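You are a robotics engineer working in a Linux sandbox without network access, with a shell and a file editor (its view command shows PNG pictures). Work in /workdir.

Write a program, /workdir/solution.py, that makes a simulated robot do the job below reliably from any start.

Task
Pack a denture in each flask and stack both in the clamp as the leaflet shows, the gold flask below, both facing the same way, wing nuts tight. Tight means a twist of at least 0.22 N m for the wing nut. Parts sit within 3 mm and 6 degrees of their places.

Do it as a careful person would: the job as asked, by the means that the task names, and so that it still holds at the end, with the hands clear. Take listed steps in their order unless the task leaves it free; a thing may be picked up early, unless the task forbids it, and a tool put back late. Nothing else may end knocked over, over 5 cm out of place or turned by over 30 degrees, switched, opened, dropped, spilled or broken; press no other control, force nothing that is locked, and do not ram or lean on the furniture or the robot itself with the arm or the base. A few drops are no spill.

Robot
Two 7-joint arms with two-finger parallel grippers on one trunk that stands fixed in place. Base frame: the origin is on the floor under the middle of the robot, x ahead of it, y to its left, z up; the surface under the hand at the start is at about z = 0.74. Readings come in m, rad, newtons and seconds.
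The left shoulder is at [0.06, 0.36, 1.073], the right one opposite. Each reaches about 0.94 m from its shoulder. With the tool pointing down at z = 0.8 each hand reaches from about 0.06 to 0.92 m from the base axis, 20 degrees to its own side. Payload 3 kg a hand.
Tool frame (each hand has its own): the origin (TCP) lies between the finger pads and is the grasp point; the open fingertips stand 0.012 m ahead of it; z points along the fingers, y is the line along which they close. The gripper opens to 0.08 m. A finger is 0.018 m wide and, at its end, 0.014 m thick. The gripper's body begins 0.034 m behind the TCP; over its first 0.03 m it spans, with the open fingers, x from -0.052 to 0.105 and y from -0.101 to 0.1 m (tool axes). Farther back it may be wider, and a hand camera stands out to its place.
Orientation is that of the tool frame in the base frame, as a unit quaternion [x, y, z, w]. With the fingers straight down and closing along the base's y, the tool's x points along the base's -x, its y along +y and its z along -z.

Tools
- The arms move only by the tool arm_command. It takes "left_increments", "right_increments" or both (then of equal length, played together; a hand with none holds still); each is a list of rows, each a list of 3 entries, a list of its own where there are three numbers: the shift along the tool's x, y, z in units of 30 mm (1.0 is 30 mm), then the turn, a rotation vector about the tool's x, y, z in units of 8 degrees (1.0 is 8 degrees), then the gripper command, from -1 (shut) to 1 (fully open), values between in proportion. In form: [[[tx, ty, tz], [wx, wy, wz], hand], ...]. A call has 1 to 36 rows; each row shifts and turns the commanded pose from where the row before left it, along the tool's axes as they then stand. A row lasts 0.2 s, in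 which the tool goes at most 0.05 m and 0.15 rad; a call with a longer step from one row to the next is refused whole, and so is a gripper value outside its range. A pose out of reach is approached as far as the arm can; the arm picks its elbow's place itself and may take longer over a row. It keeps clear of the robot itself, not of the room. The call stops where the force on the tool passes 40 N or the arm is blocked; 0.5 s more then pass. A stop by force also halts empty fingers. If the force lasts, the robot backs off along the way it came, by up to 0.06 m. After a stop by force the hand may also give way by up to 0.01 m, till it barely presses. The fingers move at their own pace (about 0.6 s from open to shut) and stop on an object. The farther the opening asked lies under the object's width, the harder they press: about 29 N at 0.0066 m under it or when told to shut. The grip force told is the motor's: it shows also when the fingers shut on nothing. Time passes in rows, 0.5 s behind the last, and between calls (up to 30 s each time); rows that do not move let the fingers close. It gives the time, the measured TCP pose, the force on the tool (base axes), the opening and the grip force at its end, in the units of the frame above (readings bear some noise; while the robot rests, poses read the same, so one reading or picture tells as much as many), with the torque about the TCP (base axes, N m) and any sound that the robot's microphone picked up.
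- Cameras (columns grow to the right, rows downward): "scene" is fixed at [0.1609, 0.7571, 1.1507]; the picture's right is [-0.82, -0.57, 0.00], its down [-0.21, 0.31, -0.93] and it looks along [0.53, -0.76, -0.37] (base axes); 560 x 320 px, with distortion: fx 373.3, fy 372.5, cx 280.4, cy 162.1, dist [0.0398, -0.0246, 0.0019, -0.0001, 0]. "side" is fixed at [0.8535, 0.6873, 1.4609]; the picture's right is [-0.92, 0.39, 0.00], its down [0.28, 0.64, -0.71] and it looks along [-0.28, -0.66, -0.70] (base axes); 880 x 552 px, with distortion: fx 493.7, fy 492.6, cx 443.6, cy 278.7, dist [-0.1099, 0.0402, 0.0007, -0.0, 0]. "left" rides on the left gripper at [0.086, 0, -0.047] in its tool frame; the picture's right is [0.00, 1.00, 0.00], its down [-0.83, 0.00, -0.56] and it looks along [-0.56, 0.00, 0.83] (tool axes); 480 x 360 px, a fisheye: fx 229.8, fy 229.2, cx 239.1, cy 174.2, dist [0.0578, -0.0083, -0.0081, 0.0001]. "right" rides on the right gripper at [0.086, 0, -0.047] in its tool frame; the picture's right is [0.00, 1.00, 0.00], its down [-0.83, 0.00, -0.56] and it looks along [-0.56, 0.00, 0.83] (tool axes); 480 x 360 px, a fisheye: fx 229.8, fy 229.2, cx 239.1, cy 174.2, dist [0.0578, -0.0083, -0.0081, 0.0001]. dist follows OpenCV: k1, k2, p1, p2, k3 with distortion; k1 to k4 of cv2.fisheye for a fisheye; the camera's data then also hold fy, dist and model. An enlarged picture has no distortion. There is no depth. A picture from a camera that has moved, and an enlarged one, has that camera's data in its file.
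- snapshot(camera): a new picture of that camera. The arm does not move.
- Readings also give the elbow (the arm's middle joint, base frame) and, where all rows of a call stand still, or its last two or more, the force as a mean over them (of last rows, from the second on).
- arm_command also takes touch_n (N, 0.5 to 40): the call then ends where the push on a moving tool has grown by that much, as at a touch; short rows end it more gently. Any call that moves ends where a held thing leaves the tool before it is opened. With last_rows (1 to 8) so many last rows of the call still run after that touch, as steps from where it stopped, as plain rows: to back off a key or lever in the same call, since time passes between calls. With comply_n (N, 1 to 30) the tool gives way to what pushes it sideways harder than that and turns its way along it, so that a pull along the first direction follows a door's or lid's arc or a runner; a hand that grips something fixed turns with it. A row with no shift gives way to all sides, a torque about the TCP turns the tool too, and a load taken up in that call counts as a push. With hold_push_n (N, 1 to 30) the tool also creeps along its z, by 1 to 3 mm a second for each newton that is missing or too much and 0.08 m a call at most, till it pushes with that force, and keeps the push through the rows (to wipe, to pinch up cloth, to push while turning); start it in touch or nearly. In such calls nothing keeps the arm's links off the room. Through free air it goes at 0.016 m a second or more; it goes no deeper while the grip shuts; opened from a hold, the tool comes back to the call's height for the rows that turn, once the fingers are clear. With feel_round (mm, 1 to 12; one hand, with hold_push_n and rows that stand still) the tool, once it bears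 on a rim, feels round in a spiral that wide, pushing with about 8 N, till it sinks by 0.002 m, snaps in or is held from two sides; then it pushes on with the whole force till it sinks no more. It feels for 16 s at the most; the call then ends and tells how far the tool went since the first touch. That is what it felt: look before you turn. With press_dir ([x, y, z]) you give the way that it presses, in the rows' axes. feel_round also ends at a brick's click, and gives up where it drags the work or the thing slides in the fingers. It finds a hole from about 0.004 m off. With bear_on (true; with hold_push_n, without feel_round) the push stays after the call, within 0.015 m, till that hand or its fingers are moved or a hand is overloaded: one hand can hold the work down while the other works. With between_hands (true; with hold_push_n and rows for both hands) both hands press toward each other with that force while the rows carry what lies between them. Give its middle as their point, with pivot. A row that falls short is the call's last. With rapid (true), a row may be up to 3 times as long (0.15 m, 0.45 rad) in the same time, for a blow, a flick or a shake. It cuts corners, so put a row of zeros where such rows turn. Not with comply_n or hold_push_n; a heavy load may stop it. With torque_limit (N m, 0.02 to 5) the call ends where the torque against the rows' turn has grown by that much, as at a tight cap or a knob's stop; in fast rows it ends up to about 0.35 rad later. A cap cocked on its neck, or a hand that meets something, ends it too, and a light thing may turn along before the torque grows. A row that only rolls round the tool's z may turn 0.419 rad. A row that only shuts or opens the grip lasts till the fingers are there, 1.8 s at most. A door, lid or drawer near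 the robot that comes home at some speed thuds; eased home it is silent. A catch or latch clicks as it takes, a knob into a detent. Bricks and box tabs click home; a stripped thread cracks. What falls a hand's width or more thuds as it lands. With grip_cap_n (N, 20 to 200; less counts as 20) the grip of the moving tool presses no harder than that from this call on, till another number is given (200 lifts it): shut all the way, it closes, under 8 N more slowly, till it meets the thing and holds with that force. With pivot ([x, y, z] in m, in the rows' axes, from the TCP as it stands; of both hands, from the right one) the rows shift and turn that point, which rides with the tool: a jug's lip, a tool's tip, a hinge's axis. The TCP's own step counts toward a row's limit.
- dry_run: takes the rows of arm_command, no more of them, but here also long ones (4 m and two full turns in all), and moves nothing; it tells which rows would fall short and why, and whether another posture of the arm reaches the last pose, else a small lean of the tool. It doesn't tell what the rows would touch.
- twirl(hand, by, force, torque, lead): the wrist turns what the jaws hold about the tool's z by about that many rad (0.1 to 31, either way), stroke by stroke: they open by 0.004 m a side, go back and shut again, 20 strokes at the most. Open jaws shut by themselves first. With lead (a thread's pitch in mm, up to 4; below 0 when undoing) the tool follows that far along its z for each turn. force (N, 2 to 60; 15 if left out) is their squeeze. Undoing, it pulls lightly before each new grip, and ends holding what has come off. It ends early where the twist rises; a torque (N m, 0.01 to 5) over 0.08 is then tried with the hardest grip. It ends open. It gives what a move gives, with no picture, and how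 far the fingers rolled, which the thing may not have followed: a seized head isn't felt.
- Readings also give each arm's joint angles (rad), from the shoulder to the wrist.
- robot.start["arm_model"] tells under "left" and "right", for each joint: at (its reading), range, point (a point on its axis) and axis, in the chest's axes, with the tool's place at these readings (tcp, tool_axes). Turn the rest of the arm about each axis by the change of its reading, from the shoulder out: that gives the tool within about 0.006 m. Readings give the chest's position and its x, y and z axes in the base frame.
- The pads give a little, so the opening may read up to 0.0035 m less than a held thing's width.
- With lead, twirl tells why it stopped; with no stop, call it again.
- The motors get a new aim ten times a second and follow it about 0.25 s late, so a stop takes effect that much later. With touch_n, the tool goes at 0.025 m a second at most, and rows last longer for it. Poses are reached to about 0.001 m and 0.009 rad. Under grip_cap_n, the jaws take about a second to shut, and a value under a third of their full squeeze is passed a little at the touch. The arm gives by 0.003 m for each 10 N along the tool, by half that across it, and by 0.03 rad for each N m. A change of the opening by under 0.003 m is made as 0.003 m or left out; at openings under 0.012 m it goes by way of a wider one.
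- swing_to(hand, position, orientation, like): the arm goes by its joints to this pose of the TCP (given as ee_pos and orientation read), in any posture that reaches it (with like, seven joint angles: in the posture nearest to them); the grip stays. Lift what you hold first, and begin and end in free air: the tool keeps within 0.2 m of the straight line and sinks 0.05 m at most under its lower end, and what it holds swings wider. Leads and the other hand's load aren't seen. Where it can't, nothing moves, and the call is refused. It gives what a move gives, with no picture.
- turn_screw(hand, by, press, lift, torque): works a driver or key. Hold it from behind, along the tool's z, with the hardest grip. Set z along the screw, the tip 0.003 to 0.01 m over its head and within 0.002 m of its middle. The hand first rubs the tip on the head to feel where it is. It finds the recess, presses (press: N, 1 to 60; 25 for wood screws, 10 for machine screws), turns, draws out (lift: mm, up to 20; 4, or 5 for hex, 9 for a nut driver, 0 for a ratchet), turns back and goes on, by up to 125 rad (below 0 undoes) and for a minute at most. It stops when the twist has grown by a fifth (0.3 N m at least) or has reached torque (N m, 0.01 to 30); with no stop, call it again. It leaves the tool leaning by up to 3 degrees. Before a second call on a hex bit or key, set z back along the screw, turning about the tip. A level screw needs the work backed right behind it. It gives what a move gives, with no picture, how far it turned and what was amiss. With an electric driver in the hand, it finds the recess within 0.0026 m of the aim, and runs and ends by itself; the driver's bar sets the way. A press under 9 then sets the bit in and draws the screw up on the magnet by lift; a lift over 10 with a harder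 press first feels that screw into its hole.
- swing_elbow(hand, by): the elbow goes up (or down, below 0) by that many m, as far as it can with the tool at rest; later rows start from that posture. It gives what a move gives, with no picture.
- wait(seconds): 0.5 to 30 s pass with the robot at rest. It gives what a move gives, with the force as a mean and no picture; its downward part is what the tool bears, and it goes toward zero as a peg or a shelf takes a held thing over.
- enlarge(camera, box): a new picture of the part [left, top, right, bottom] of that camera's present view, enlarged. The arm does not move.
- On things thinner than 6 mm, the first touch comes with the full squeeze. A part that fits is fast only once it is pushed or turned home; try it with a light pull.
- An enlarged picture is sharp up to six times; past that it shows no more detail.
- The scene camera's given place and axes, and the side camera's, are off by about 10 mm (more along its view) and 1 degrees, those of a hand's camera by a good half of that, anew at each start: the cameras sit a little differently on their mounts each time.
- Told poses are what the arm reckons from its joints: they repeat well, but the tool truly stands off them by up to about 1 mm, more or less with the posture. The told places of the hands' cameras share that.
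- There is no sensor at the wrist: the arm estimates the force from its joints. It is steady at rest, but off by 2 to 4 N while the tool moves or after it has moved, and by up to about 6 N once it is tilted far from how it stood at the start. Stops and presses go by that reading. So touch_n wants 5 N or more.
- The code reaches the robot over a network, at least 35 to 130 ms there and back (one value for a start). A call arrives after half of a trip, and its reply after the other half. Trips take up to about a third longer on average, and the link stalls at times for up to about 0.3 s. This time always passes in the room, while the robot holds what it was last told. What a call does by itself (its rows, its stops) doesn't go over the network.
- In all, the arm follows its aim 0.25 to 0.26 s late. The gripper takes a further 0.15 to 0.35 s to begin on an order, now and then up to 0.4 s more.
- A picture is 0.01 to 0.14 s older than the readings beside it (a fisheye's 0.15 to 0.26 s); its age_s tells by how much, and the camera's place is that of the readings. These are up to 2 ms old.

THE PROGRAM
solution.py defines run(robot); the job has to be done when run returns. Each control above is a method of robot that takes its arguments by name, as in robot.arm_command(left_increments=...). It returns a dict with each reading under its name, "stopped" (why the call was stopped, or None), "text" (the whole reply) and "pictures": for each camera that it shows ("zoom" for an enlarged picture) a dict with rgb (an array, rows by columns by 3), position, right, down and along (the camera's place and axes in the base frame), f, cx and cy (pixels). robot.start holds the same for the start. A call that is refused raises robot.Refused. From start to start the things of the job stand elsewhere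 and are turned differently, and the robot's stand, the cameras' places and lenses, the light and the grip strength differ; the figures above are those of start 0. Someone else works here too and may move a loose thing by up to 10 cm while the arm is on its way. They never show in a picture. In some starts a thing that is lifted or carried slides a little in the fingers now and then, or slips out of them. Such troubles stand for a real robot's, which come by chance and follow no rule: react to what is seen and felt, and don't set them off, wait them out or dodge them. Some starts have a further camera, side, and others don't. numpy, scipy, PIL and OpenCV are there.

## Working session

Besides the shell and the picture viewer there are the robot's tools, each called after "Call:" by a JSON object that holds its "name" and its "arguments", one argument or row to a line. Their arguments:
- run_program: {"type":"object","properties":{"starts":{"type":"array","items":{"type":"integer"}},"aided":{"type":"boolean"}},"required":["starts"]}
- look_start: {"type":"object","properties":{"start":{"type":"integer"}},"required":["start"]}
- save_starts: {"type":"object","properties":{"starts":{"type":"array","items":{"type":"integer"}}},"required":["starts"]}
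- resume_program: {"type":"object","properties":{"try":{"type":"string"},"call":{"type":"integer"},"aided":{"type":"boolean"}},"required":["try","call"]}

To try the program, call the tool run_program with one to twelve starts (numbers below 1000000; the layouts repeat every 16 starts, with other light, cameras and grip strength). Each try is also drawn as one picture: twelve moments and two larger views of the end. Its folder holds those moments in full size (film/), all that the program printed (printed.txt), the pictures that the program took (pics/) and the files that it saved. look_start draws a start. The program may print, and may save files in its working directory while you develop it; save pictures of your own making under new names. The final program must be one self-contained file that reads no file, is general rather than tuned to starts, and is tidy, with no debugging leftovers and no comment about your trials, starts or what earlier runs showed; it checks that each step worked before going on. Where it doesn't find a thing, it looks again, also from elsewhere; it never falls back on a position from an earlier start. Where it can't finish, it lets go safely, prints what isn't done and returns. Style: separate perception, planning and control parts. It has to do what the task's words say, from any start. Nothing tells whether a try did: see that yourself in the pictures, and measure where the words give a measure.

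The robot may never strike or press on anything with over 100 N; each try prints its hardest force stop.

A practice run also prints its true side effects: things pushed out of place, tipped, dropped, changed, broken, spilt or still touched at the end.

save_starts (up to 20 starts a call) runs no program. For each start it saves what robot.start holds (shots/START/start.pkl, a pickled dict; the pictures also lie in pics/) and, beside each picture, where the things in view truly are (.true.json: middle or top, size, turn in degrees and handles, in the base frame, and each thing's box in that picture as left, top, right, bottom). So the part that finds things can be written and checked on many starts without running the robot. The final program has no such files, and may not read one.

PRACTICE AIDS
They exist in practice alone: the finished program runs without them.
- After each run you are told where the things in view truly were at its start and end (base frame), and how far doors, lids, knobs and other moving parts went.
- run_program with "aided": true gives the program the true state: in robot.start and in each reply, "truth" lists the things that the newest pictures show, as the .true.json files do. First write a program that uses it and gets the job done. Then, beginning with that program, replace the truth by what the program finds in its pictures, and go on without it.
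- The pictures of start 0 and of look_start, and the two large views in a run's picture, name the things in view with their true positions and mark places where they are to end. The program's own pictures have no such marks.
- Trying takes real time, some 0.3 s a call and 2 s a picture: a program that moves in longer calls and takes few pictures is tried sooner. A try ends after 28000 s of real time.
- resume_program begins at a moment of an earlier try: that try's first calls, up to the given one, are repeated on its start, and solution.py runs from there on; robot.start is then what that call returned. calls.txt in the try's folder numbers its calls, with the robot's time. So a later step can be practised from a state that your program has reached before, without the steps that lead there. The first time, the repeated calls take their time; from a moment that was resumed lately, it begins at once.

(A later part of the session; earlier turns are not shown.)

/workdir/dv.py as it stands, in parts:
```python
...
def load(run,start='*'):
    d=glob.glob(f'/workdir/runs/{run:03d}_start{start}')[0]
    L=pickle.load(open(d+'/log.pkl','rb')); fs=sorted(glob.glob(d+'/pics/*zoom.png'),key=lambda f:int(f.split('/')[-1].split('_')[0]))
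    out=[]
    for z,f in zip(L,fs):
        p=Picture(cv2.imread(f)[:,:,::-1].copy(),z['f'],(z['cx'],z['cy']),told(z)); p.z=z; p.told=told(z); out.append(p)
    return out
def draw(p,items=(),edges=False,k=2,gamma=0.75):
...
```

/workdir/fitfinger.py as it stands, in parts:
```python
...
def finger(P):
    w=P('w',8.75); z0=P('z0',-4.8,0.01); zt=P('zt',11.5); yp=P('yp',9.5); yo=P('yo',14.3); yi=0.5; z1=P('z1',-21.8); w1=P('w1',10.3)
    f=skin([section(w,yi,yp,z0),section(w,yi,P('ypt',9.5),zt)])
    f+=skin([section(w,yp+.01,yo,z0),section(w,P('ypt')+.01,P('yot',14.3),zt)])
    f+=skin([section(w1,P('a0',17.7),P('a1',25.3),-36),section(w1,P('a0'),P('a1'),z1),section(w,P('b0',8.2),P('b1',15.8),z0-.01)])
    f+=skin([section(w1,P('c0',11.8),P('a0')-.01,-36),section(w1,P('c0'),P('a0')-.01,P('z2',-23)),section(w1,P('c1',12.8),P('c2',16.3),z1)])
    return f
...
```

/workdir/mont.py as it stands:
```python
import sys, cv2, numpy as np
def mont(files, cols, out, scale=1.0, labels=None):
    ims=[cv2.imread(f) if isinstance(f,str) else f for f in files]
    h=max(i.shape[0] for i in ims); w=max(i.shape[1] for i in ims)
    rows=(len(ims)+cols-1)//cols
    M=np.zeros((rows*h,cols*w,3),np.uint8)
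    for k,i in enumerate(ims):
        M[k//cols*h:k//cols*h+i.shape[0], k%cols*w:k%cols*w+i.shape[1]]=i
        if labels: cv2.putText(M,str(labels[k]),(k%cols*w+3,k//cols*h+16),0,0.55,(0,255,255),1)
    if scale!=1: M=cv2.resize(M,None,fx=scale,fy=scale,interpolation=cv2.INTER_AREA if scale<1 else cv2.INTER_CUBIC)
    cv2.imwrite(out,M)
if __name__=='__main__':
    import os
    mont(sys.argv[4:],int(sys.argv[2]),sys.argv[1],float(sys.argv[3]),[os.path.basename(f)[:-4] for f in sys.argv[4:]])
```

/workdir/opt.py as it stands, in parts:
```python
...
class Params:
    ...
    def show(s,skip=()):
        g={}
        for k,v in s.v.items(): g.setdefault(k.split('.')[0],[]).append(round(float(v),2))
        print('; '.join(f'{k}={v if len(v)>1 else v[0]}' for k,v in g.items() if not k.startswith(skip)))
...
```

```bash
cd /workdir && cat dev/basic.py dv.py opt.py && tail -60 solution.py
```

```text
import numpy as np, cv2, json, pickle, time
from scipy.spatial.transform import Rotation as Rot
def Rz(a): return Rot.from_rotvec([0,0,a]).as_matrix()
def Ry(a): return Rot.from_rotvec([0,a,0]).as_matrix()
def Rx(a): return Rot.from_rotvec([a,0,0]).as_matrix()
DOWN=np.diag([-1.,1,-1])
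rad=np.radians
class Arm:
    def __init__(s,robot,side):
        s.r=robot; s.side=side; s.last=robot.start; s.grip=s.last[side+'_finger_gap']/0.04-1; s.sync()
    def sync(s):
        s.p=np.array(s.last[s.side+'_ee_pos']); s.R=Rot.from_quat(s.last[s.side+'_orientation']).as_matrix()
    def rows(s,p,R,step=0.045,turn=0.14):
        p=np.array(p,float); dv=Rot.from_matrix(s.R.T@R).as_rotvec()
        n=int(max(1,np.ceil(np.linalg.norm(p-s.p)/step),np.ceil(np.linalg.norm(dv)/turn)))
        out=[];Rc=s.R.copy()
        for i in range(n):
            out.append([(Rc.T@(p-s.p)/n/0.03).tolist(),(dv/n/rad(8)).tolist(),float(np.clip(s.grip,-1,1))])
            Rc=Rc@Rot.from_rotvec(dv/n).as_matrix()
        return out
    def go(s,p,R=None,step=0.045,turn=0.14,**kw):
        rows=s.rows(p,s.R if R is None else R,step,turn)
        for i in range(0,len(rows),36):
            s.last=s.r.arm_command(**{s.side+'_increments':rows[i:i+36]},**kw)
            if s.last['stopped']: print('STOP',s.last['stopped']); break
        s.sync(); return s.last
    def jaw(s,w,**kw):
        s.grip=w/0.04-1
        s.last=s.r.arm_command(**{s.side+'_increments':[[[0,0,0],[0,0,0],s.grip]]},**kw); s.sync(); return s.last
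CAM=np.array([0.086,0,-0.047])
def fish(pic,P):
    d=np.atleast_2d(P)-pic['position']
    x,y,z=d@pic['right'],d@pic['down'],d@pic['along']
    r=np.hypot(x,y); th=np.arctan2(r,z); k=pic['dist']
    td=th*(1+k[0]*th**2+k[1]*th**4+k[2]*th**6+k[3]*th**8)
    return np.stack([pic['f']*td*x/r+pic['cx'],pic['fy']*td*y/r+pic['cy']],1)
def zoom_at(robot,side,pic,P,radius):
    u=fish(pic,P)[0]; h=max(radius/np.linalg.norm(np.array(P)-pic['position'])*pic['f'],30)
    return robot.enlarge(camera=side,box=[float(u[0]-h),float(u[1]-h),float(u[0]+h),float(u[1]+h)])
CAMR=np.array([[0,-0.8262,-0.5635],[1,0,0],[0,-0.5635,0.8262]])
def aim(eye,target,az=None):
    eye=np.array(eye,float); a=np.array(target,float)-eye; a/=np.linalg.norm(a)
    if az is None: az=np.arctan2(a[1],a[0])
    r=np.array([-np.sin(az),np.cos(az),0]); r-=a*(r@a); r/=np.linalg.norm(r); d=np.cross(a,r)
    R=np.stack([r,d,a],1)@CAMR.T
    R=Rot.from_matrix(R).as_matrix()
    return eye-R@CAM,R
def zoom_at(robot,side,pic,P,radius):
    u=fish(pic,P)[0]; h=max(radius/np.linalg.norm(np.array(P)-pic['position'])*pic['f'],36)
    u=np.clip(u,h,[480-h,360-h])
    return robot.enlarge(camera=side,box=[float(u[0]-h),float(u[1]-h),float(u[0]+h),float(u[1]+h)])
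LOG=[]
def keep(r,side,tag,arm):
    z=dict(r['pictures']['zoom']); z.pop('rgb'); z.update(side=side,tag=tag,gap=arm.last[side+'_finger_gap'],q=arm.last[side+'_joint angles'],ee=arm.last[side+'_ee_pos'],ori=arm.last[side+'_orientation']); LOG.append(z)
    pickle.dump(LOG,open('log.pkl','wb'))
from lib import *
import pickle,glob,json,time
from mont import mont
np.set_printoptions(precision=3,suppress=True,linewidth=200)
def told(z): return pose_of(Rotation.from_matrix(np.stack([z['right'],z['down'],z['along']],1)).as_matrix(),z['position'])
def load(run,start='*'):
    d=glob.glob(f'/workdir/runs/{run:03d}_start{start}')[0]
    L=pickle.load(open(d+'/log.pkl','rb')); fs=sorted(glob.glob(d+'/pics/*zoom.png'),key=lambda f:int(f.split('/')[-1].split('_')[0]))
    out=[]
    for z,f in zip(L,fs):
        p=Picture(cv2.imread(f)[:,:,::-1].copy(),z['f'],(z['cx'],z['cy']),told(z)); p.z=z; p.told=told(z); out.append(p)
    return out
def draw(p,items=(),edges=False,k=2,gamma=0.75):
    im=cv2.resize((255*(p.rgb[:,:,::-1]/255.)**gamma).astype(np.uint8),None,fx=k,fy=k,interpolation=cv2.INTER_CUBIC)
    if edges:
        for (x,y),w in zip(p.edges[0],p.edges[2]): im[int((y+.5)*k),int((x+.5)*k)]=(255,int(255*(1-w)),0)
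    for mesh,pose in items:
        pts,_,c=p.visible_edges(mesh,pose)
        for (x,y),cc in zip(p.project(apply(pose,pts)),c):
            X,Y=int((x+.5)*k),int((y+.5)*k); im[Y-(k>1):Y+1,X-(k>1):X+1]=(0,0,255) if cc else (0,200,0)
    return im
def ortho(p,pose,half,res=0.2):
    n=int(2*half/res); g=(np.arange(n)-n/2+.5)*res*MM; X,Y=np.meshgrid(g,-g)
    uv=p.project(apply(pose,np.dstack([X,Y,0*X]))).astype(np.float32)
    im=cv2.remap(p.rgb[:,:,::-1].copy(),uv[...,0],uv[...,1],cv2.INTER_CUBIC)
    im=(255*(im/255.)**0.75).astype(np.uint8)
    for a in range(-int(half//10)*10,int(half)+1,10):
        for b in range(-int(half//10)*10,int(half)+1,10):
            cv2.drawMarker(im,(int(n/2+a/res),int(n/2-b/res)),(0,0,255),cv2.MARKER_CROSS,9 if a==0 and b==0 else 3)
    return im
def vec(x): return shift(*(np.array(x[:3])*MM))@turn(*(np.array(x[3:6])*DEG))
def unvec(T): return np.r_[T[:3,3]/MM,Rotation.from_matrix(T[:3,:3]).as_rotvec()/DEG]
MOUNT0=vec([85.8,0,-47.4,-26.81,-26.81,87.08])
from dv import *
class Params:
    def __init__(s): s.v={}; s.p={}; s.s={}; s.used=set()
    def __call__(s,name,val=0.0,sig=1.0):
        if name not in s.v: s.v[name]=float(val); s.p[name]=float(val); s.s[name]=sig
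        s.used.add(name); return s.v[name]
    def pose(s,name,sig=(5,5,5,2,2,2),init=(0,)*6): return vec([s(f'{name}.{i}',init[i],sig[i]) if sig[i] else init[i] for i in range(6)])
    def arr(s,name,vals,sig=1.0):
        a=np.array(vals,float); return np.array([s(f'{name}.{i}',v,sig) for i,v in enumerate(a.ravel())]).reshape(a.shape)
    def show(s,skip=()):
        g={}
        for k,v in s.v.items(): g.setdefault(k.split('.')[0],[]).append(round(float(v),2))
        print('; '.join(f'{k}={v if len(v)>1 else v[0]}' for k,v in g.items() if not k.startswith(skip)))
def optimise(P,obs,reaches=(6,4,3,2,1.5),its=3):
    # obs: (picture, builder(P)->faces, poses(P)->(camera pose, mesh pose))
    for reach in reaches:
        M={}
        for b in {o[1] for o in obs}:
            P.used=set(); m=Mesh(b(P)); D={}
            for k in list(P.used):
                P.v[k]+=0.01; D[k]=(Mesh(b(P)).ends-m.ends)/0.01; P.v[k]-=0.01
            M[b]=(m,D,{k:P.v[k] for k in D})
        S=[]
        for pic,b,f in obs:
            m=M[b][0]; pic.pose,pose=f(P); pts,dirs,_=pic.visible_edges(m,pose)
            sp=m.ends[:,1]-m.ends[:,0]; t=np.clip(((pts[:,None]-m.ends[:,0])*sp).sum(2)/(sp*sp).sum(1),0,1)
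            e=np.linalg.norm(m.ends[:,0]+t[...,None]*sp-pts[:,None],axis=2).argmin(1); S.append((e,t[np.arange(len(e)),e][:,None],pts,dirs))
        for it in range(its):
            names=list(P.v); ix={k:i for i,k in enumerate(names)}
            H=np.diag([1/P.s[k]**2 for k in names]); g=H@np.array([P.p[k]-P.v[k] for k in names]); tot=[]
            for (pic,b,f),(e,t,pts,dirs) in zip(obs,S):
                if len(pts)<5: continue
                m,D,v0=M[b]; dp={k:d[e,0]*(1-t)+d[e,1]*t for k,d in D.items()}
                pts=pts+sum(dp[k]*(P.v[k]-v0[k]) for k in D)
                P.used=set(); pic.pose,pose=f(P); used=list(P.used); cam=pic.pose
                px,nr=pic.project_edges(apply(pose,pts),dirs@pose[:3,:3].T)
                pl,sn,w=pic.edges
                d,j=cKDTree(edge_keys(px,nr,reach+2)).query(edge_keys(pl,sn,reach+2),distance_upper_bound=np.hypot(reach,2)); ok=np.isfinite(d); j=j[ok]
                r=((pl[ok]-px[j])*nr[j]).sum(1); w=w[ok]*np.maximum(1-(r/reach)**2,0)**2*0.1
                cols={}
                for k in D: cols[k]=((pic.project(apply(pose,pts+0.01*dp[k]))-px)*nr).sum(1)/0.01
                for k in used:
                    P.v[k]+=0.01; pic.pose,q=f(P); cols[k]=cols.get(k,0)+((pic.project(apply(q,pts))-px)*nr).sum(1)/0.01; P.v[k]-=0.01
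                pic.pose=cam
                J=np.array(list(cols.values())).T[j]; ii=[ix[k] for k in cols]
                H[np.ix_(ii,ii)]+=(J.T*w)@J; g[ii]+=(J.T*w)@r; tot.append(((w*r*r).sum(),w.sum()))
            st=np.linalg.solve(H,g)
            for k,d in zip(names,st): P.v[k]+=d
    tot=np.array(tot); print('rms px',np.sqrt(tot[:,0].sum()/tot[:,1].sum()))
def overlay(P,o,k=1,**kw):
    pic,b,f=o; pic.pose,pose=f(P); return draw(pic,[(Mesh(b(P)),pose)],k=k,**kw)
        out=[];Rc=s.R.copy()
        for i in range(n):
            out.append([(Rc.T@(p-s.p)/n/0.03).tolist(),(dv/n/rad(8)).tolist(),float(np.clip(s.grip,-1,1))])
            Rc=Rc@Rot.from_rotvec(dv/n).as_matrix()
        return out
    def go(s,p,R=None,step=0.045,turn=0.14,**kw):
        rows=s.rows(p,s.R if R is None else R,step,turn)
        for i in range(0,len(rows),36):
            s.last=s.r.arm_command(**{s.side+'_increments':rows[i:i+36]},**kw)
            if s.last['stopped']: print('STOP',s.last['stopped']); break
        s.sync(); return s.last
    def jaw(s,w,**kw):
        s.grip=w/0.04-1
        s.last=s.r.arm_command(**{s.side+'_increments':[[[0,0,0],[0,0,0],s.grip]]},**kw); s.sync(); return s.last
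CAM=np.array([0.086,0,-0.047])
def fish(pic,P):
    d=np.atleast_2d(P)-pic['position']
    x,y,z=d@pic['right'],d@pic['down'],d@pic['along']
    r=np.hypot(x,y); th=np.arctan2(r,z); k=pic['dist']
    td=th*(1+k[0]*th**2+k[1]*th**4+k[2]*th**6+k[3]*th**8)
    return np.stack([pic['f']*td*x/r+pic['cx'],pic['fy']*td*y/r+pic['cy']],1)
def zoom_at(robot,side,pic,P,radius):
    u=fish(pic,P)[0]; h=max(radius/np.linalg.norm(np.array(P)-pic['position'])*pic['f'],30)
    return robot.enlarge(camera=side,box=[float(u[0]-h),float(u[1]-h),float(u[0]+h),float(u[1]+h)])
CAMR=np.array([[0,-0.8262,-0.5635],[1,0,0],[0,-0.5635,0.8262]])
def aim(eye,target,az=None):
    eye=np.array(eye,float); a=np.array(target,float)-eye; a/=np.linalg.norm(a)
    if az is None: az=np.arctan2(a[1],a[0])
    r=np.array([-np.sin(az),np.cos(az),0]); r-=a*(r@a); r/=np.linalg.norm(r); d=np.cross(a,r)
    R=np.stack([r,d,a],1)@CAMR.T
    R=Rot.from_matrix(R).as_matrix()
    return eye-R@CAM,R
def zoom_at(robot,side,pic,P,radius):
    u=fish(pic,P)[0]; h=max(radius/np.linalg.norm(np.array(P)-pic['position'])*pic['f'],36)
    u=np.clip(u,h,[480-h,360-h])
    return robot.enlarge(camera=side,box=[float(u[0]-h),float(u[1]-h),float(u[0]+h),float(u[1]+h)])
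LOG=[]
def keep(r,side,tag,arm):
    z=dict(r['pictures']['zoom']); z.pop('rgb'); z.update(side=side,tag=tag,gap=arm.last[side+'_finger_gap'],q=arm.last[side+'_joint angles'],ee=arm.last[side+'_ee_pos'],ori=arm.last[side+'_orientation']); LOG.append(z)
    pickle.dump(LOG,open('log.pkl','wb'))
def run(robot):
    A={s:Arm(robot,s) for s in ('left','right')}
    for s,g in (('left',1),('right',-1)):
        A[s].go([0.42,g*0.36,1.05],DOWN)
    for s,g in (('left',1),('right',-1)):
        a=A[s]
        a.go([0.36,g*0.2,1.05],Ry(rad(50))@DOWN); a.go(a.p)
        for w in (0.02,0.08):
            a.jaw(w); a.go(a.p)
            c=(w/2+0.010)*2350
            for u in (239-c,239+c):
                keep(robot.enlarge(camera=s,box=[u-65,215,u+65,345]),s,'finger',a)
        for x,y,t in ((0.42,0.34,18),(0.42,0.115,18),(0.58,0.115,14),(0.70,0.115,2),(0.72,0.34,4),(0.58,0.34,14)):
            T=Ry(rad(t))@DOWN
            for d in ((0,0),(0,0.04),(-0.04,0.0)):
                a.go(np.array([x+d[0],g*(y+d[1]),1.09])-T@CAM,T)
                if 'reach' in a.last['text']: print(x,y,'reach')
                time.sleep(0.0); a.go(a.p)
                keep(robot.enlarge(camera=s,box=[140,10,340,210]),s,'survey',a)
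        a.go([0.42,g*0.36,1.05],DOWN)
```

```bash
cd /workdir && cat fitfinger.py fitparts.py mont.py build.sh && ls runs runs/008_start0 runs/004_start0/pics && cat shots/0/pics/000_side.true.json | head -80
```

```text
from opt import *
def section(x,y0,y1,z): return np.array([(x,y0,z),(x,y1,z),(-x,y1,z),(-x,y0,z)])
def finger(P):
    w=P('w',8.75); z0=P('z0',-4.8,0.01); zt=P('zt',11.5); yp=P('yp',9.5); yo=P('yo',14.3); yi=0.5; z1=P('z1',-21.8); w1=P('w1',10.3)
    f=skin([section(w,yi,yp,z0),section(w,yi,P('ypt',9.5),zt)])
    f+=skin([section(w,yp+.01,yo,z0),section(w,P('ypt')+.01,P('yot',14.3),zt)])
    f+=skin([section(w1,P('a0',17.7),P('a1',25.3),-36),section(w1,P('a0'),P('a1'),z1),section(w,P('b0',8.2),P('b1',15.8),z0-.01)])
    f+=skin([section(w1,P('c0',11.8),P('a0')-.01,-36),section(w1,P('c0'),P('a0')-.01,P('z2',-23)),section(w1,P('c1',12.8),P('c2',16.3),z1)])
    return f
def body(P): return loft(clipped_box(2*P('bx',19,.01),200,1),[(0,-40),(0,P('bz',-34))])
if __name__=='__main__':
    P=Params(); obs=[]; fm=Mesh(finger(P)); cal=pickle.load(open('tmp/cal.pkl','rb'))
    blk=Mesh(body(P)).triangles+[0,0,0.001]
    for st in (0,2):
        for p in load(7,st):
            if p.z['tag']!='finger' or p.z['gap']<0.01: continue
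            n=f"X{st}{p.z['side']}"; init=unvec(cal[st,p.z['side']][1]); P.pose(n,init=init)
            a=np.pi*(p.centre[0]>240); p.blockers=np.concatenate([blk,apply(turn(z=a)@shift(y=p.z['gap']/2),Mesh(skin([section(9.5,-1,2.2,-5.5),section(9.5,-1,2.2,12.5)])).triangles)])
            obs.append((p,finger,lambda P,n=n,a=a,g=p.z['gap']:(MOUNT0@P.pose(n),turn(z=a)@shift(y=g/2))))
    for k in P.s:
        if k[0]!='X': P.s[k]*=0.02
    optimise(P,obs,(30,20,12))
    for k in P.s:
        if k[0]!='X': P.s[k]*=50
    optimise(P,obs,(8,5,3,2)); P.show()
    mont([overlay(P,obs[i]) for i in (0,3,4,7,8,23)],3,'tmp/a.png')
    pickle.dump(P,open('tmp/finger.pkl','wb'))
from opt import *
from fitfinger import finger,body
FP=pickle.load(open('tmp/finger.pkl','rb'))
FM=Mesh(finger(FP)); BM=Mesh(body(FP))
def setup(p,st):
    p.X=FP.pose(f"X{st}{p.z['side']}"); p.pose=p.told@p.X; p.tool=p.told@inverse(MOUNT0)
    p.blockers=apply(p.tool,np.concatenate([BM.triangles+[0,0,.001]]+[apply(turn(z=a)@shift(y=p.z['gap']/2),FM.triangles) for a in (0,np.pi)]))
    return p
def flask(P):
    w=P('fw',46); b=P('fb',42)
    return mirrored([(P('f0',11.6),-b),(P('f1x',29),P('f1y',-35.2)),(P('f2x',41.1),P('f2y',-21)),(w,P('f3',-4.4)),(w,P('f4',31.6)),(P('f5',36.2),b)])
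def boss(P,z0,z1): c=P('bc',1); return loft(clipped_box(P('bl',33),P('bw',15),P('bk',3)),[(0,z0),(0,z1-c),(c,z1)],(0,1))
def lid(P):
    z=P('lz',12); c=P('lc',.6); z0=P('lz0',7); i=P('li',6.8)
    return loft(flask(P),[(i+P('lj',1.2),0),(i,P('lj')),(i,z0),(0,z0),(0,z-c),(c,z)])+boss(P,z,P('lh',19))
def top(P):
    h=P('th',36); c=P('tc',.5); i=P('ti',6)
    return loft(flask(P),[(0,0),(0,h-c),(c,h),(i-P('tc2',.5),h),(i,h-P('tc2')),(i,P('tp',28))])
def bottom(P):
    h=P('bh',33); s=P('bs',27); c=P('bsc',.6); a=P('ba',3); i=P('bi',6); fl=P('bfl',10); rz=P('rz',7); k=P('bk2',.8)
    f=loft(flask(P),[(0,0),(0,s-c),(c,s),(a,s),(a,h-k),(a+k,h),(i-P('bk3',.5),h),(i,h-P('bk3')),(P('bi2',8),fl)],(0,0))
    f+=loft(circle(P('rr',21)),[(-P('rc',.6),fl),(0,fl-P('rc')),(0,rz)],(0,0))
    f+=loft(clipped_box(P('sl',35),P('sw',17),P('sk',3.5)),[(0,rz),(0,P('sz',1.5))],(0,0))
    return f
def arch(P,n,v):
    a=P.arr(n,v); return mirrored(a)
def mould(P):
    h=P('mh',21); t=P('mt',27.5); c=P('mc',1)
    return loft(flask(P),[(P('mi0',8.5)+1,0),(P('mi0'),1),(P('mi',7),h)])+loft(arch(P,'ridge',[(7.7,-21.8),(19,-12.3),(24.9,1),(26,18.7),(22,24)]),[(0,h),(P('mtap',.5),t-c),(P('mtap')+c,t)],(0,1))
def denture(P):
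    h=P('dh',10.5); c=P('dc',1)
    return loft(arch(P,'dent',[(8.2,-26),(21.3,-16.5),(27.8,-1.5),(29,20.5),(23.5,26)]),[(0,0),(P('dtap',0.0,.3),h-c),(P('dtap')+c,h)])
def disc(P):
    z=P('kz',3); h=P('kh',13.5); c=P('kc',1.2)
    return loft(circle(P('kr',20)),[(P('kc0',.8),0),(0,P('kc0')),(0,z)])+loft(circle(P('kk',6)),[(0,z),(0,h-c),(c,h)],(0,1))
if __name__=='__main__':
    L=[setup(p,0) for p in load(6)]; V=[setup(p,0) for p in load(7,0) if p.z['tag']=='view' and p.z['side']=='left']
    T=[(bottom,0.439,0.233,153),(top,0.657,0.233,-95),(lid,0.688,0.35,-92),(mould,0.502,0.373,21),(denture,0.774,0.228,-136),(disc,0.812,0.337,4)]
    P=Params(); obs=[]; show=[]
    for i,(b,x,y,a) in enumerate(T):
        base=shift(x,y,.74)@turn(z=a*DEG); m=Mesh(b(P))
        for k,p in enumerate(L[7*i:7*i+(2 if i==0 else 3)]+V):
            if p.contains(p.project(base[:3,3])):
                obs.append((p,b,lambda P,p=p,i=i,base=base:(nudged(p.told,P.arr(f'v{id(p)}',[0,0,0],0.15)*MM)@p.X@P.pose('dX'),base@P.pose(f'o{i}',(1,1,1,0,0,1)))))
                if k<3 and p not in V: show.append(obs[-1])
    optimise(P,obs,(8,6,4,3,2,1.5)); P.show(('v',))
    pickle.dump(P,open('tmp/parts.pkl','wb'))
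    mont([overlay(P,show[i]) for i in (0,1,3,6,9,10,12,13,15)],3,'tmp/a.png')
import sys, cv2, numpy as np
def mont(files, cols, out, scale=1.0, labels=None):
    ims=[cv2.imread(f) if isinstance(f,str) else f for f in files]
    h=max(i.shape[0] for i in ims); w=max(i.shape[1] for i in ims)
    rows=(len(ims)+cols-1)//cols
    M=np.zeros((rows*h,cols*w,3),np.uint8)
    for k,i in enumerate(ims):
        M[k//cols*h:k//cols*h+i.shape[0], k%cols*w:k%cols*w+i.shape[1]]=i
        if labels: cv2.putText(M,str(labels[k]),(k%cols*w+3,k//cols*h+16),0,0.55,(0,255,255),1)
    if scale!=1: M=cv2.resize(M,None,fx=scale,fy=scale,interpolation=cv2.INTER_AREA if scale<1 else cv2.INTER_CUBIC)
    cv2.imwrite(out,M)
if __name__=='__main__':
    import os
    mont(sys.argv[4:],int(sys.argv[2]),sys.argv[1],float(sys.argv[3]),[os.path.basename(f)[:-4] for f in sys.argv[4:]])
#!/bin/bash
cd /workdir; cat src/*.py > lib.py
runs:
002_start0
003_start0
004_start0
005_start7
006_start0
007_start0
007_start2
008_start0
008_start1
008_start2
008_start3
008_start4
008_start5
008_start6
008_start7
009_start10
009_start11
009_start12
009_start13
009_start14
009_start15
009_start8
009_start9

runs/004_start0/pics:
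000_left.json
000_left.png
000_right.json
000_right.png
000_scene.json
000_scene.png
000_side.json
000_side.png
003_left.json
003_left.png
004_zoom.json
004_zoom.png
005_zoom.json
005_zoom.png
008_left.json
008_left.png
009_zoom.json
009_zoom.png
010_zoom.json
010_zoom.png
013_left.json
013_left.png
014_zoom.json
014_zoom.png
018_left.json
018_left.png
019_zoom.json
019_zoom.png
024_left.json
024_left.png
025_zoom.json
025_zoom.png
026_zoom.json
026_zoom.png
029_left.json
029_left.png

runs/008_start0:
calls.txt
film
film.png
log.pkl
pics
printed.txt
solution.py
{"time_s": 0.0, "things": [{"name": "flask clamp", "centre": [0.586, 0.057, 0.843], "size": [0.164, 0.104, 0.206], "yaw": 84.0, "tilt": 0, "foot_top_z": [0.74, 0.945], "box": [404, 229, 474, 330]}, {"name": "gold flask bottom", "centre": [0.439, 0.233, 0.756], "size": [0.092, 0.084, 0.033], "yaw": 153.0, "tilt": 0, "foot_top_z": [0.74, 0.773], "box": [523, 309, 576, 356]}, {"name": "knock-out disc", "centre": [0.812, 0.337, 0.747], "size": [0.04, 0.04, 0.014], "yaw": 4.0, "tilt": 0, "foot_top_z": [0.74, 0.753], "box": [359, 449, 385, 474]}, {"name": "plaster mould", "centre": [0.502, 0.373, 0.754], "size": [0.078, 0.07, 0.028], "yaw": 21.0, "tilt": 0, "foot_top_z": [0.74, 0.768], "box": [537, 384, 591, 437]}, {"name": "upper denture", "centre": [0.774, 0.228, 0.748], "size": [0.058, 0.052, 0.017], "yaw": -136.0, "tilt": 0, "foot_top_z": [0.74, 0.757], "box": [353, 377, 390, 410]}, {"name": "gold flask top", "centre": [0.657, 0.233, 0.758], "size": [0.092, 0.084, 0.036], "yaw": -95.0, "tilt": 0, "foot_top_z": [0.74, 0.776], "box": [410, 343, 466, 403]}, {"name": "gold flask lid", "centre": [0.688, 0.35, 0.749], "size": [0.092, 0.084, 0.019], "yaw": -92.0, "tilt": 0, "foot_top_z": [0.74, 0.759], "box": [417, 411, 479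, 471]}, {"name": "silver flask bottom", "centre": [0.442, -0.052, 0.756], "size": [0.092, 0.084, 0.033], "yaw": -81.0, "tilt": 0, "foot_top_z": [0.74, 0.773], "box": [454, 231, 472, 257]}, {"name": "knock-out disc", "centre": [0.76, -0.261, 0.747], "size": [0.04, 0.04, 0.014], "yaw": -63.0, "tilt": 0, "foot_top_z": [0.74, 0.753], "box": [306, 219, 324, 231]}, {"name": "plaster mould", "centre": [0.478, -0.219, 0.754], "size": [0.078, 0.07, 0.028], "yaw": -45.0, "tilt": 0, "foot_top_z": [0.74, 0.768]}, {"name": "upper denture", "centre": [0.78, -0.113, 0.748], "size": [0.058, 0.052, 0.017], "yaw": -83.0, "tilt": 0, "foot_top_z": [0.74, 0.757], "box": [306, 256, 335, 280]}, {"name": "silver flask top", "centre": [0.689, -0.121, 0.758], "size": [0.092, 0.084, 0.036], "yaw": -85.0, "tilt": 0, "foot_top_z": [0.74, 0.776], "box": [336, 229, 382, 272]}, {"name": "silver flask lid", "centre": [0.649, -0.299, 0.749], "size": [0.092, 0.084, 0.019], "yaw": 94.0, "tilt": 0, "foot_top_z": [0.74, 0.759], "box": [339, 189, 379, 215]}, {"name": "pressure bar", "centre": [0.689, 0.084, 0.746], "size": [0.16, 0.04, 0.012], "yaw": -91.0, "tilt": 0, "foot_top_z": [0.74, 0.752], "box": [372, 287, 416, 354]}, {"name": "red spring", "centre": [0.775, 0.136, 0.761], "size": [0.018, 0.017, 0.022], "yaw": -177.0, "tilt": 0, "foot_top_z": [0.75, 0.772], "box": [350, 341, 362, 357]}, {"name": "thick washer", "centre": [0.735, 0.051, 0.743], "size": [0.024, 0.023, 0.007], "yaw": -135.0, "tilt": 0, "foot_top_z": [0.74, 0.747], "box": [358, 309, 372, 321]}]}
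```

View /workdir/start0/pics/000_side.png

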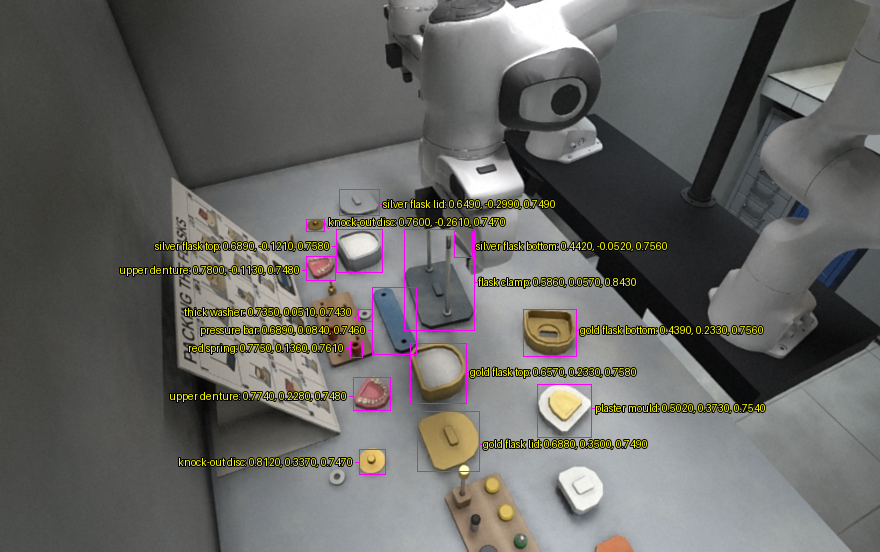

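```bash
cd /workdir && cat > t1.py <<'E'
from dv import *
L=load(8,0)
S=[p for p in L if p.z['tag']=='survey'][::3]
mont([draw(p,k=1) for p in S],4,'tmp/a.png',0.85)
E
python t1.py
```

```text
(no output)
```

View /workdir/tmp/a.png

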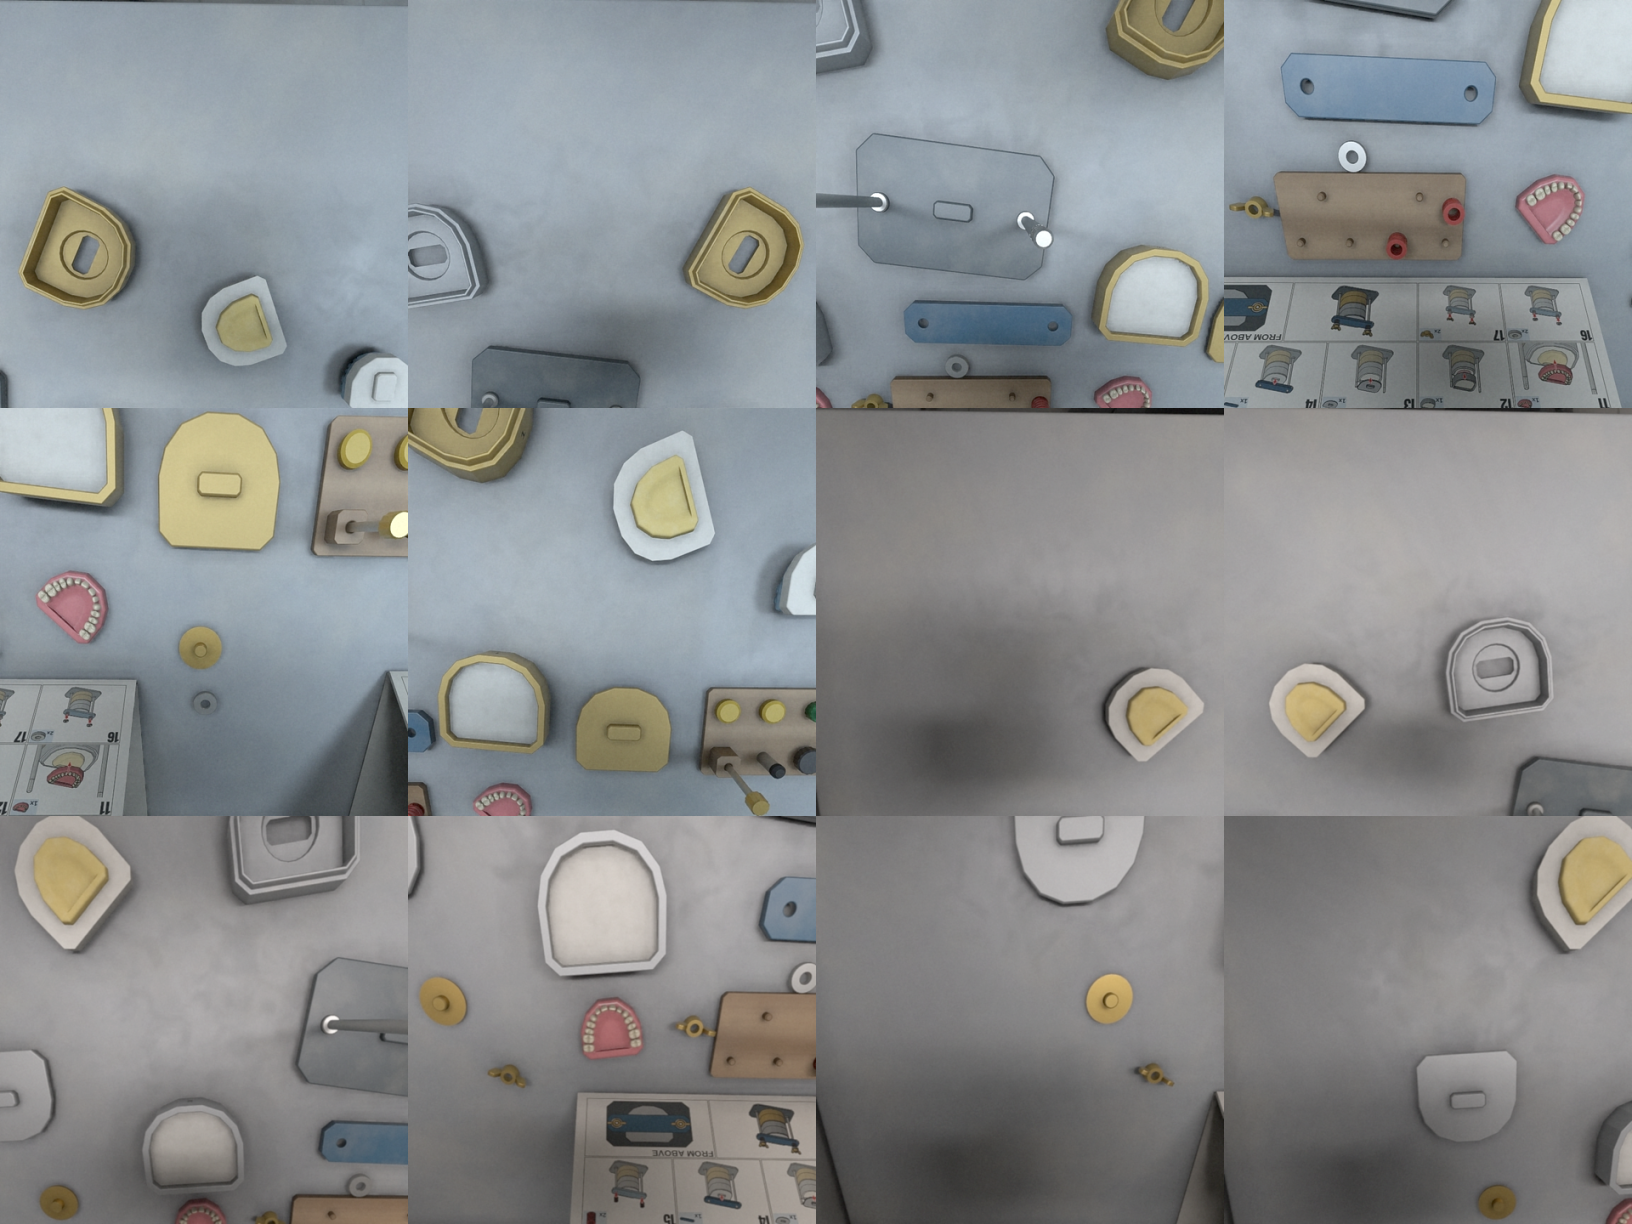

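```bash
cd /workdir && python - <<'E'
from opt import *
P=pickle.load(open('tmp/finger.pkl','rb')); P.show()
P=pickle.load(open('tmp/parts.pkl','rb')); P.show(('v',))
L=load(8,3)
mont([draw(p,k=1) for p in L if p.z['tag']=='finger'],4,'tmp/a.png',0.6)
E
```

```text
w=8.94; z0=-4.8; zt=10.8; yp=9.42; yo=14.36; z1=-21.52; w1=10.31; ypt=9.44; yot=14.26; a0=17.58; a1=25.35; b0=8.08; b1=15.61; c0=11.6; z2=-22.87; c1=13.14; c2=15.73; bx=19.0; bz=-34.0; X0left=[-9.25, 0.68, -1.33, 0.32, 0.93, -0.04]; X0right=[-1.8, -1.1, -3.99, -0.05, 0.52, -0.68]; X2left=[-6.04, 0.94, -7.29, 0.11, 0.3, -0.58]; X2right=[-2.53, 1.75, 6.11, 0.04, 0.09, 0.2]
bh=33.39; bs=26.95; bsc=0.57; ba=2.96; bi=6.17; bfl=12.91; rz=8.51; bk2=1.09; fw=45.85; fb=41.9; f0=10.91; f1x=28.9; f1y=-34.87; f2x=40.87; f2y=-20.92; f3=-4.0; f4=31.95; f5=35.9; bk3=0.85; bi2=8.17; rr=19.77; rc=1.64; sl=33.96; sw=15.84; sk=3.26; sz=-0.29; th=36.02; tc=0.4; ti=6.61; tc2=0.98; tp=27.88; lz=11.37; lc=1.05; lz0=6.65; li=6.8; lj=1.2; lh=19.29; bc=1.41; bl=32.75; bw=14.69; bk=2.94; mh=19.06; mt=26.28; mc=0.36; mi0=8.38; mi=7.03; ridge=[7.94, -21.87, 18.98, -13.03, 24.91, 0.08, 25.91, 18.84, 21.02, 23.86]; mtap=0.71; dh=9.62; dc=0.38; dent=[8.89, -25.48, 21.14, -15.48, 27.68, -1.37, 28.7, 19.53, 22.03, 25.85]; dtap=0.78; kz=3.93; kh=13.14; kc=1.02; kr=19.88; kc0=0.38; kk=6.01; dX=[-0.22, 0.67, -0.08, -0.07, 0.07, -0.04]; o0=[-1.95, -0.5, 0.01, -0.01]; o1=[-0.2, 1.63, -0.53, -0.26]; o2=[0.88, 1.55, -0.68, 0.2]; o3=[2.09, -0.93, 0.37, -0.37]; o4=[-0.92, 0.55, 0.25, -0.41]; o5=[1.87, -0.74, 0.14, 0.53]
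```

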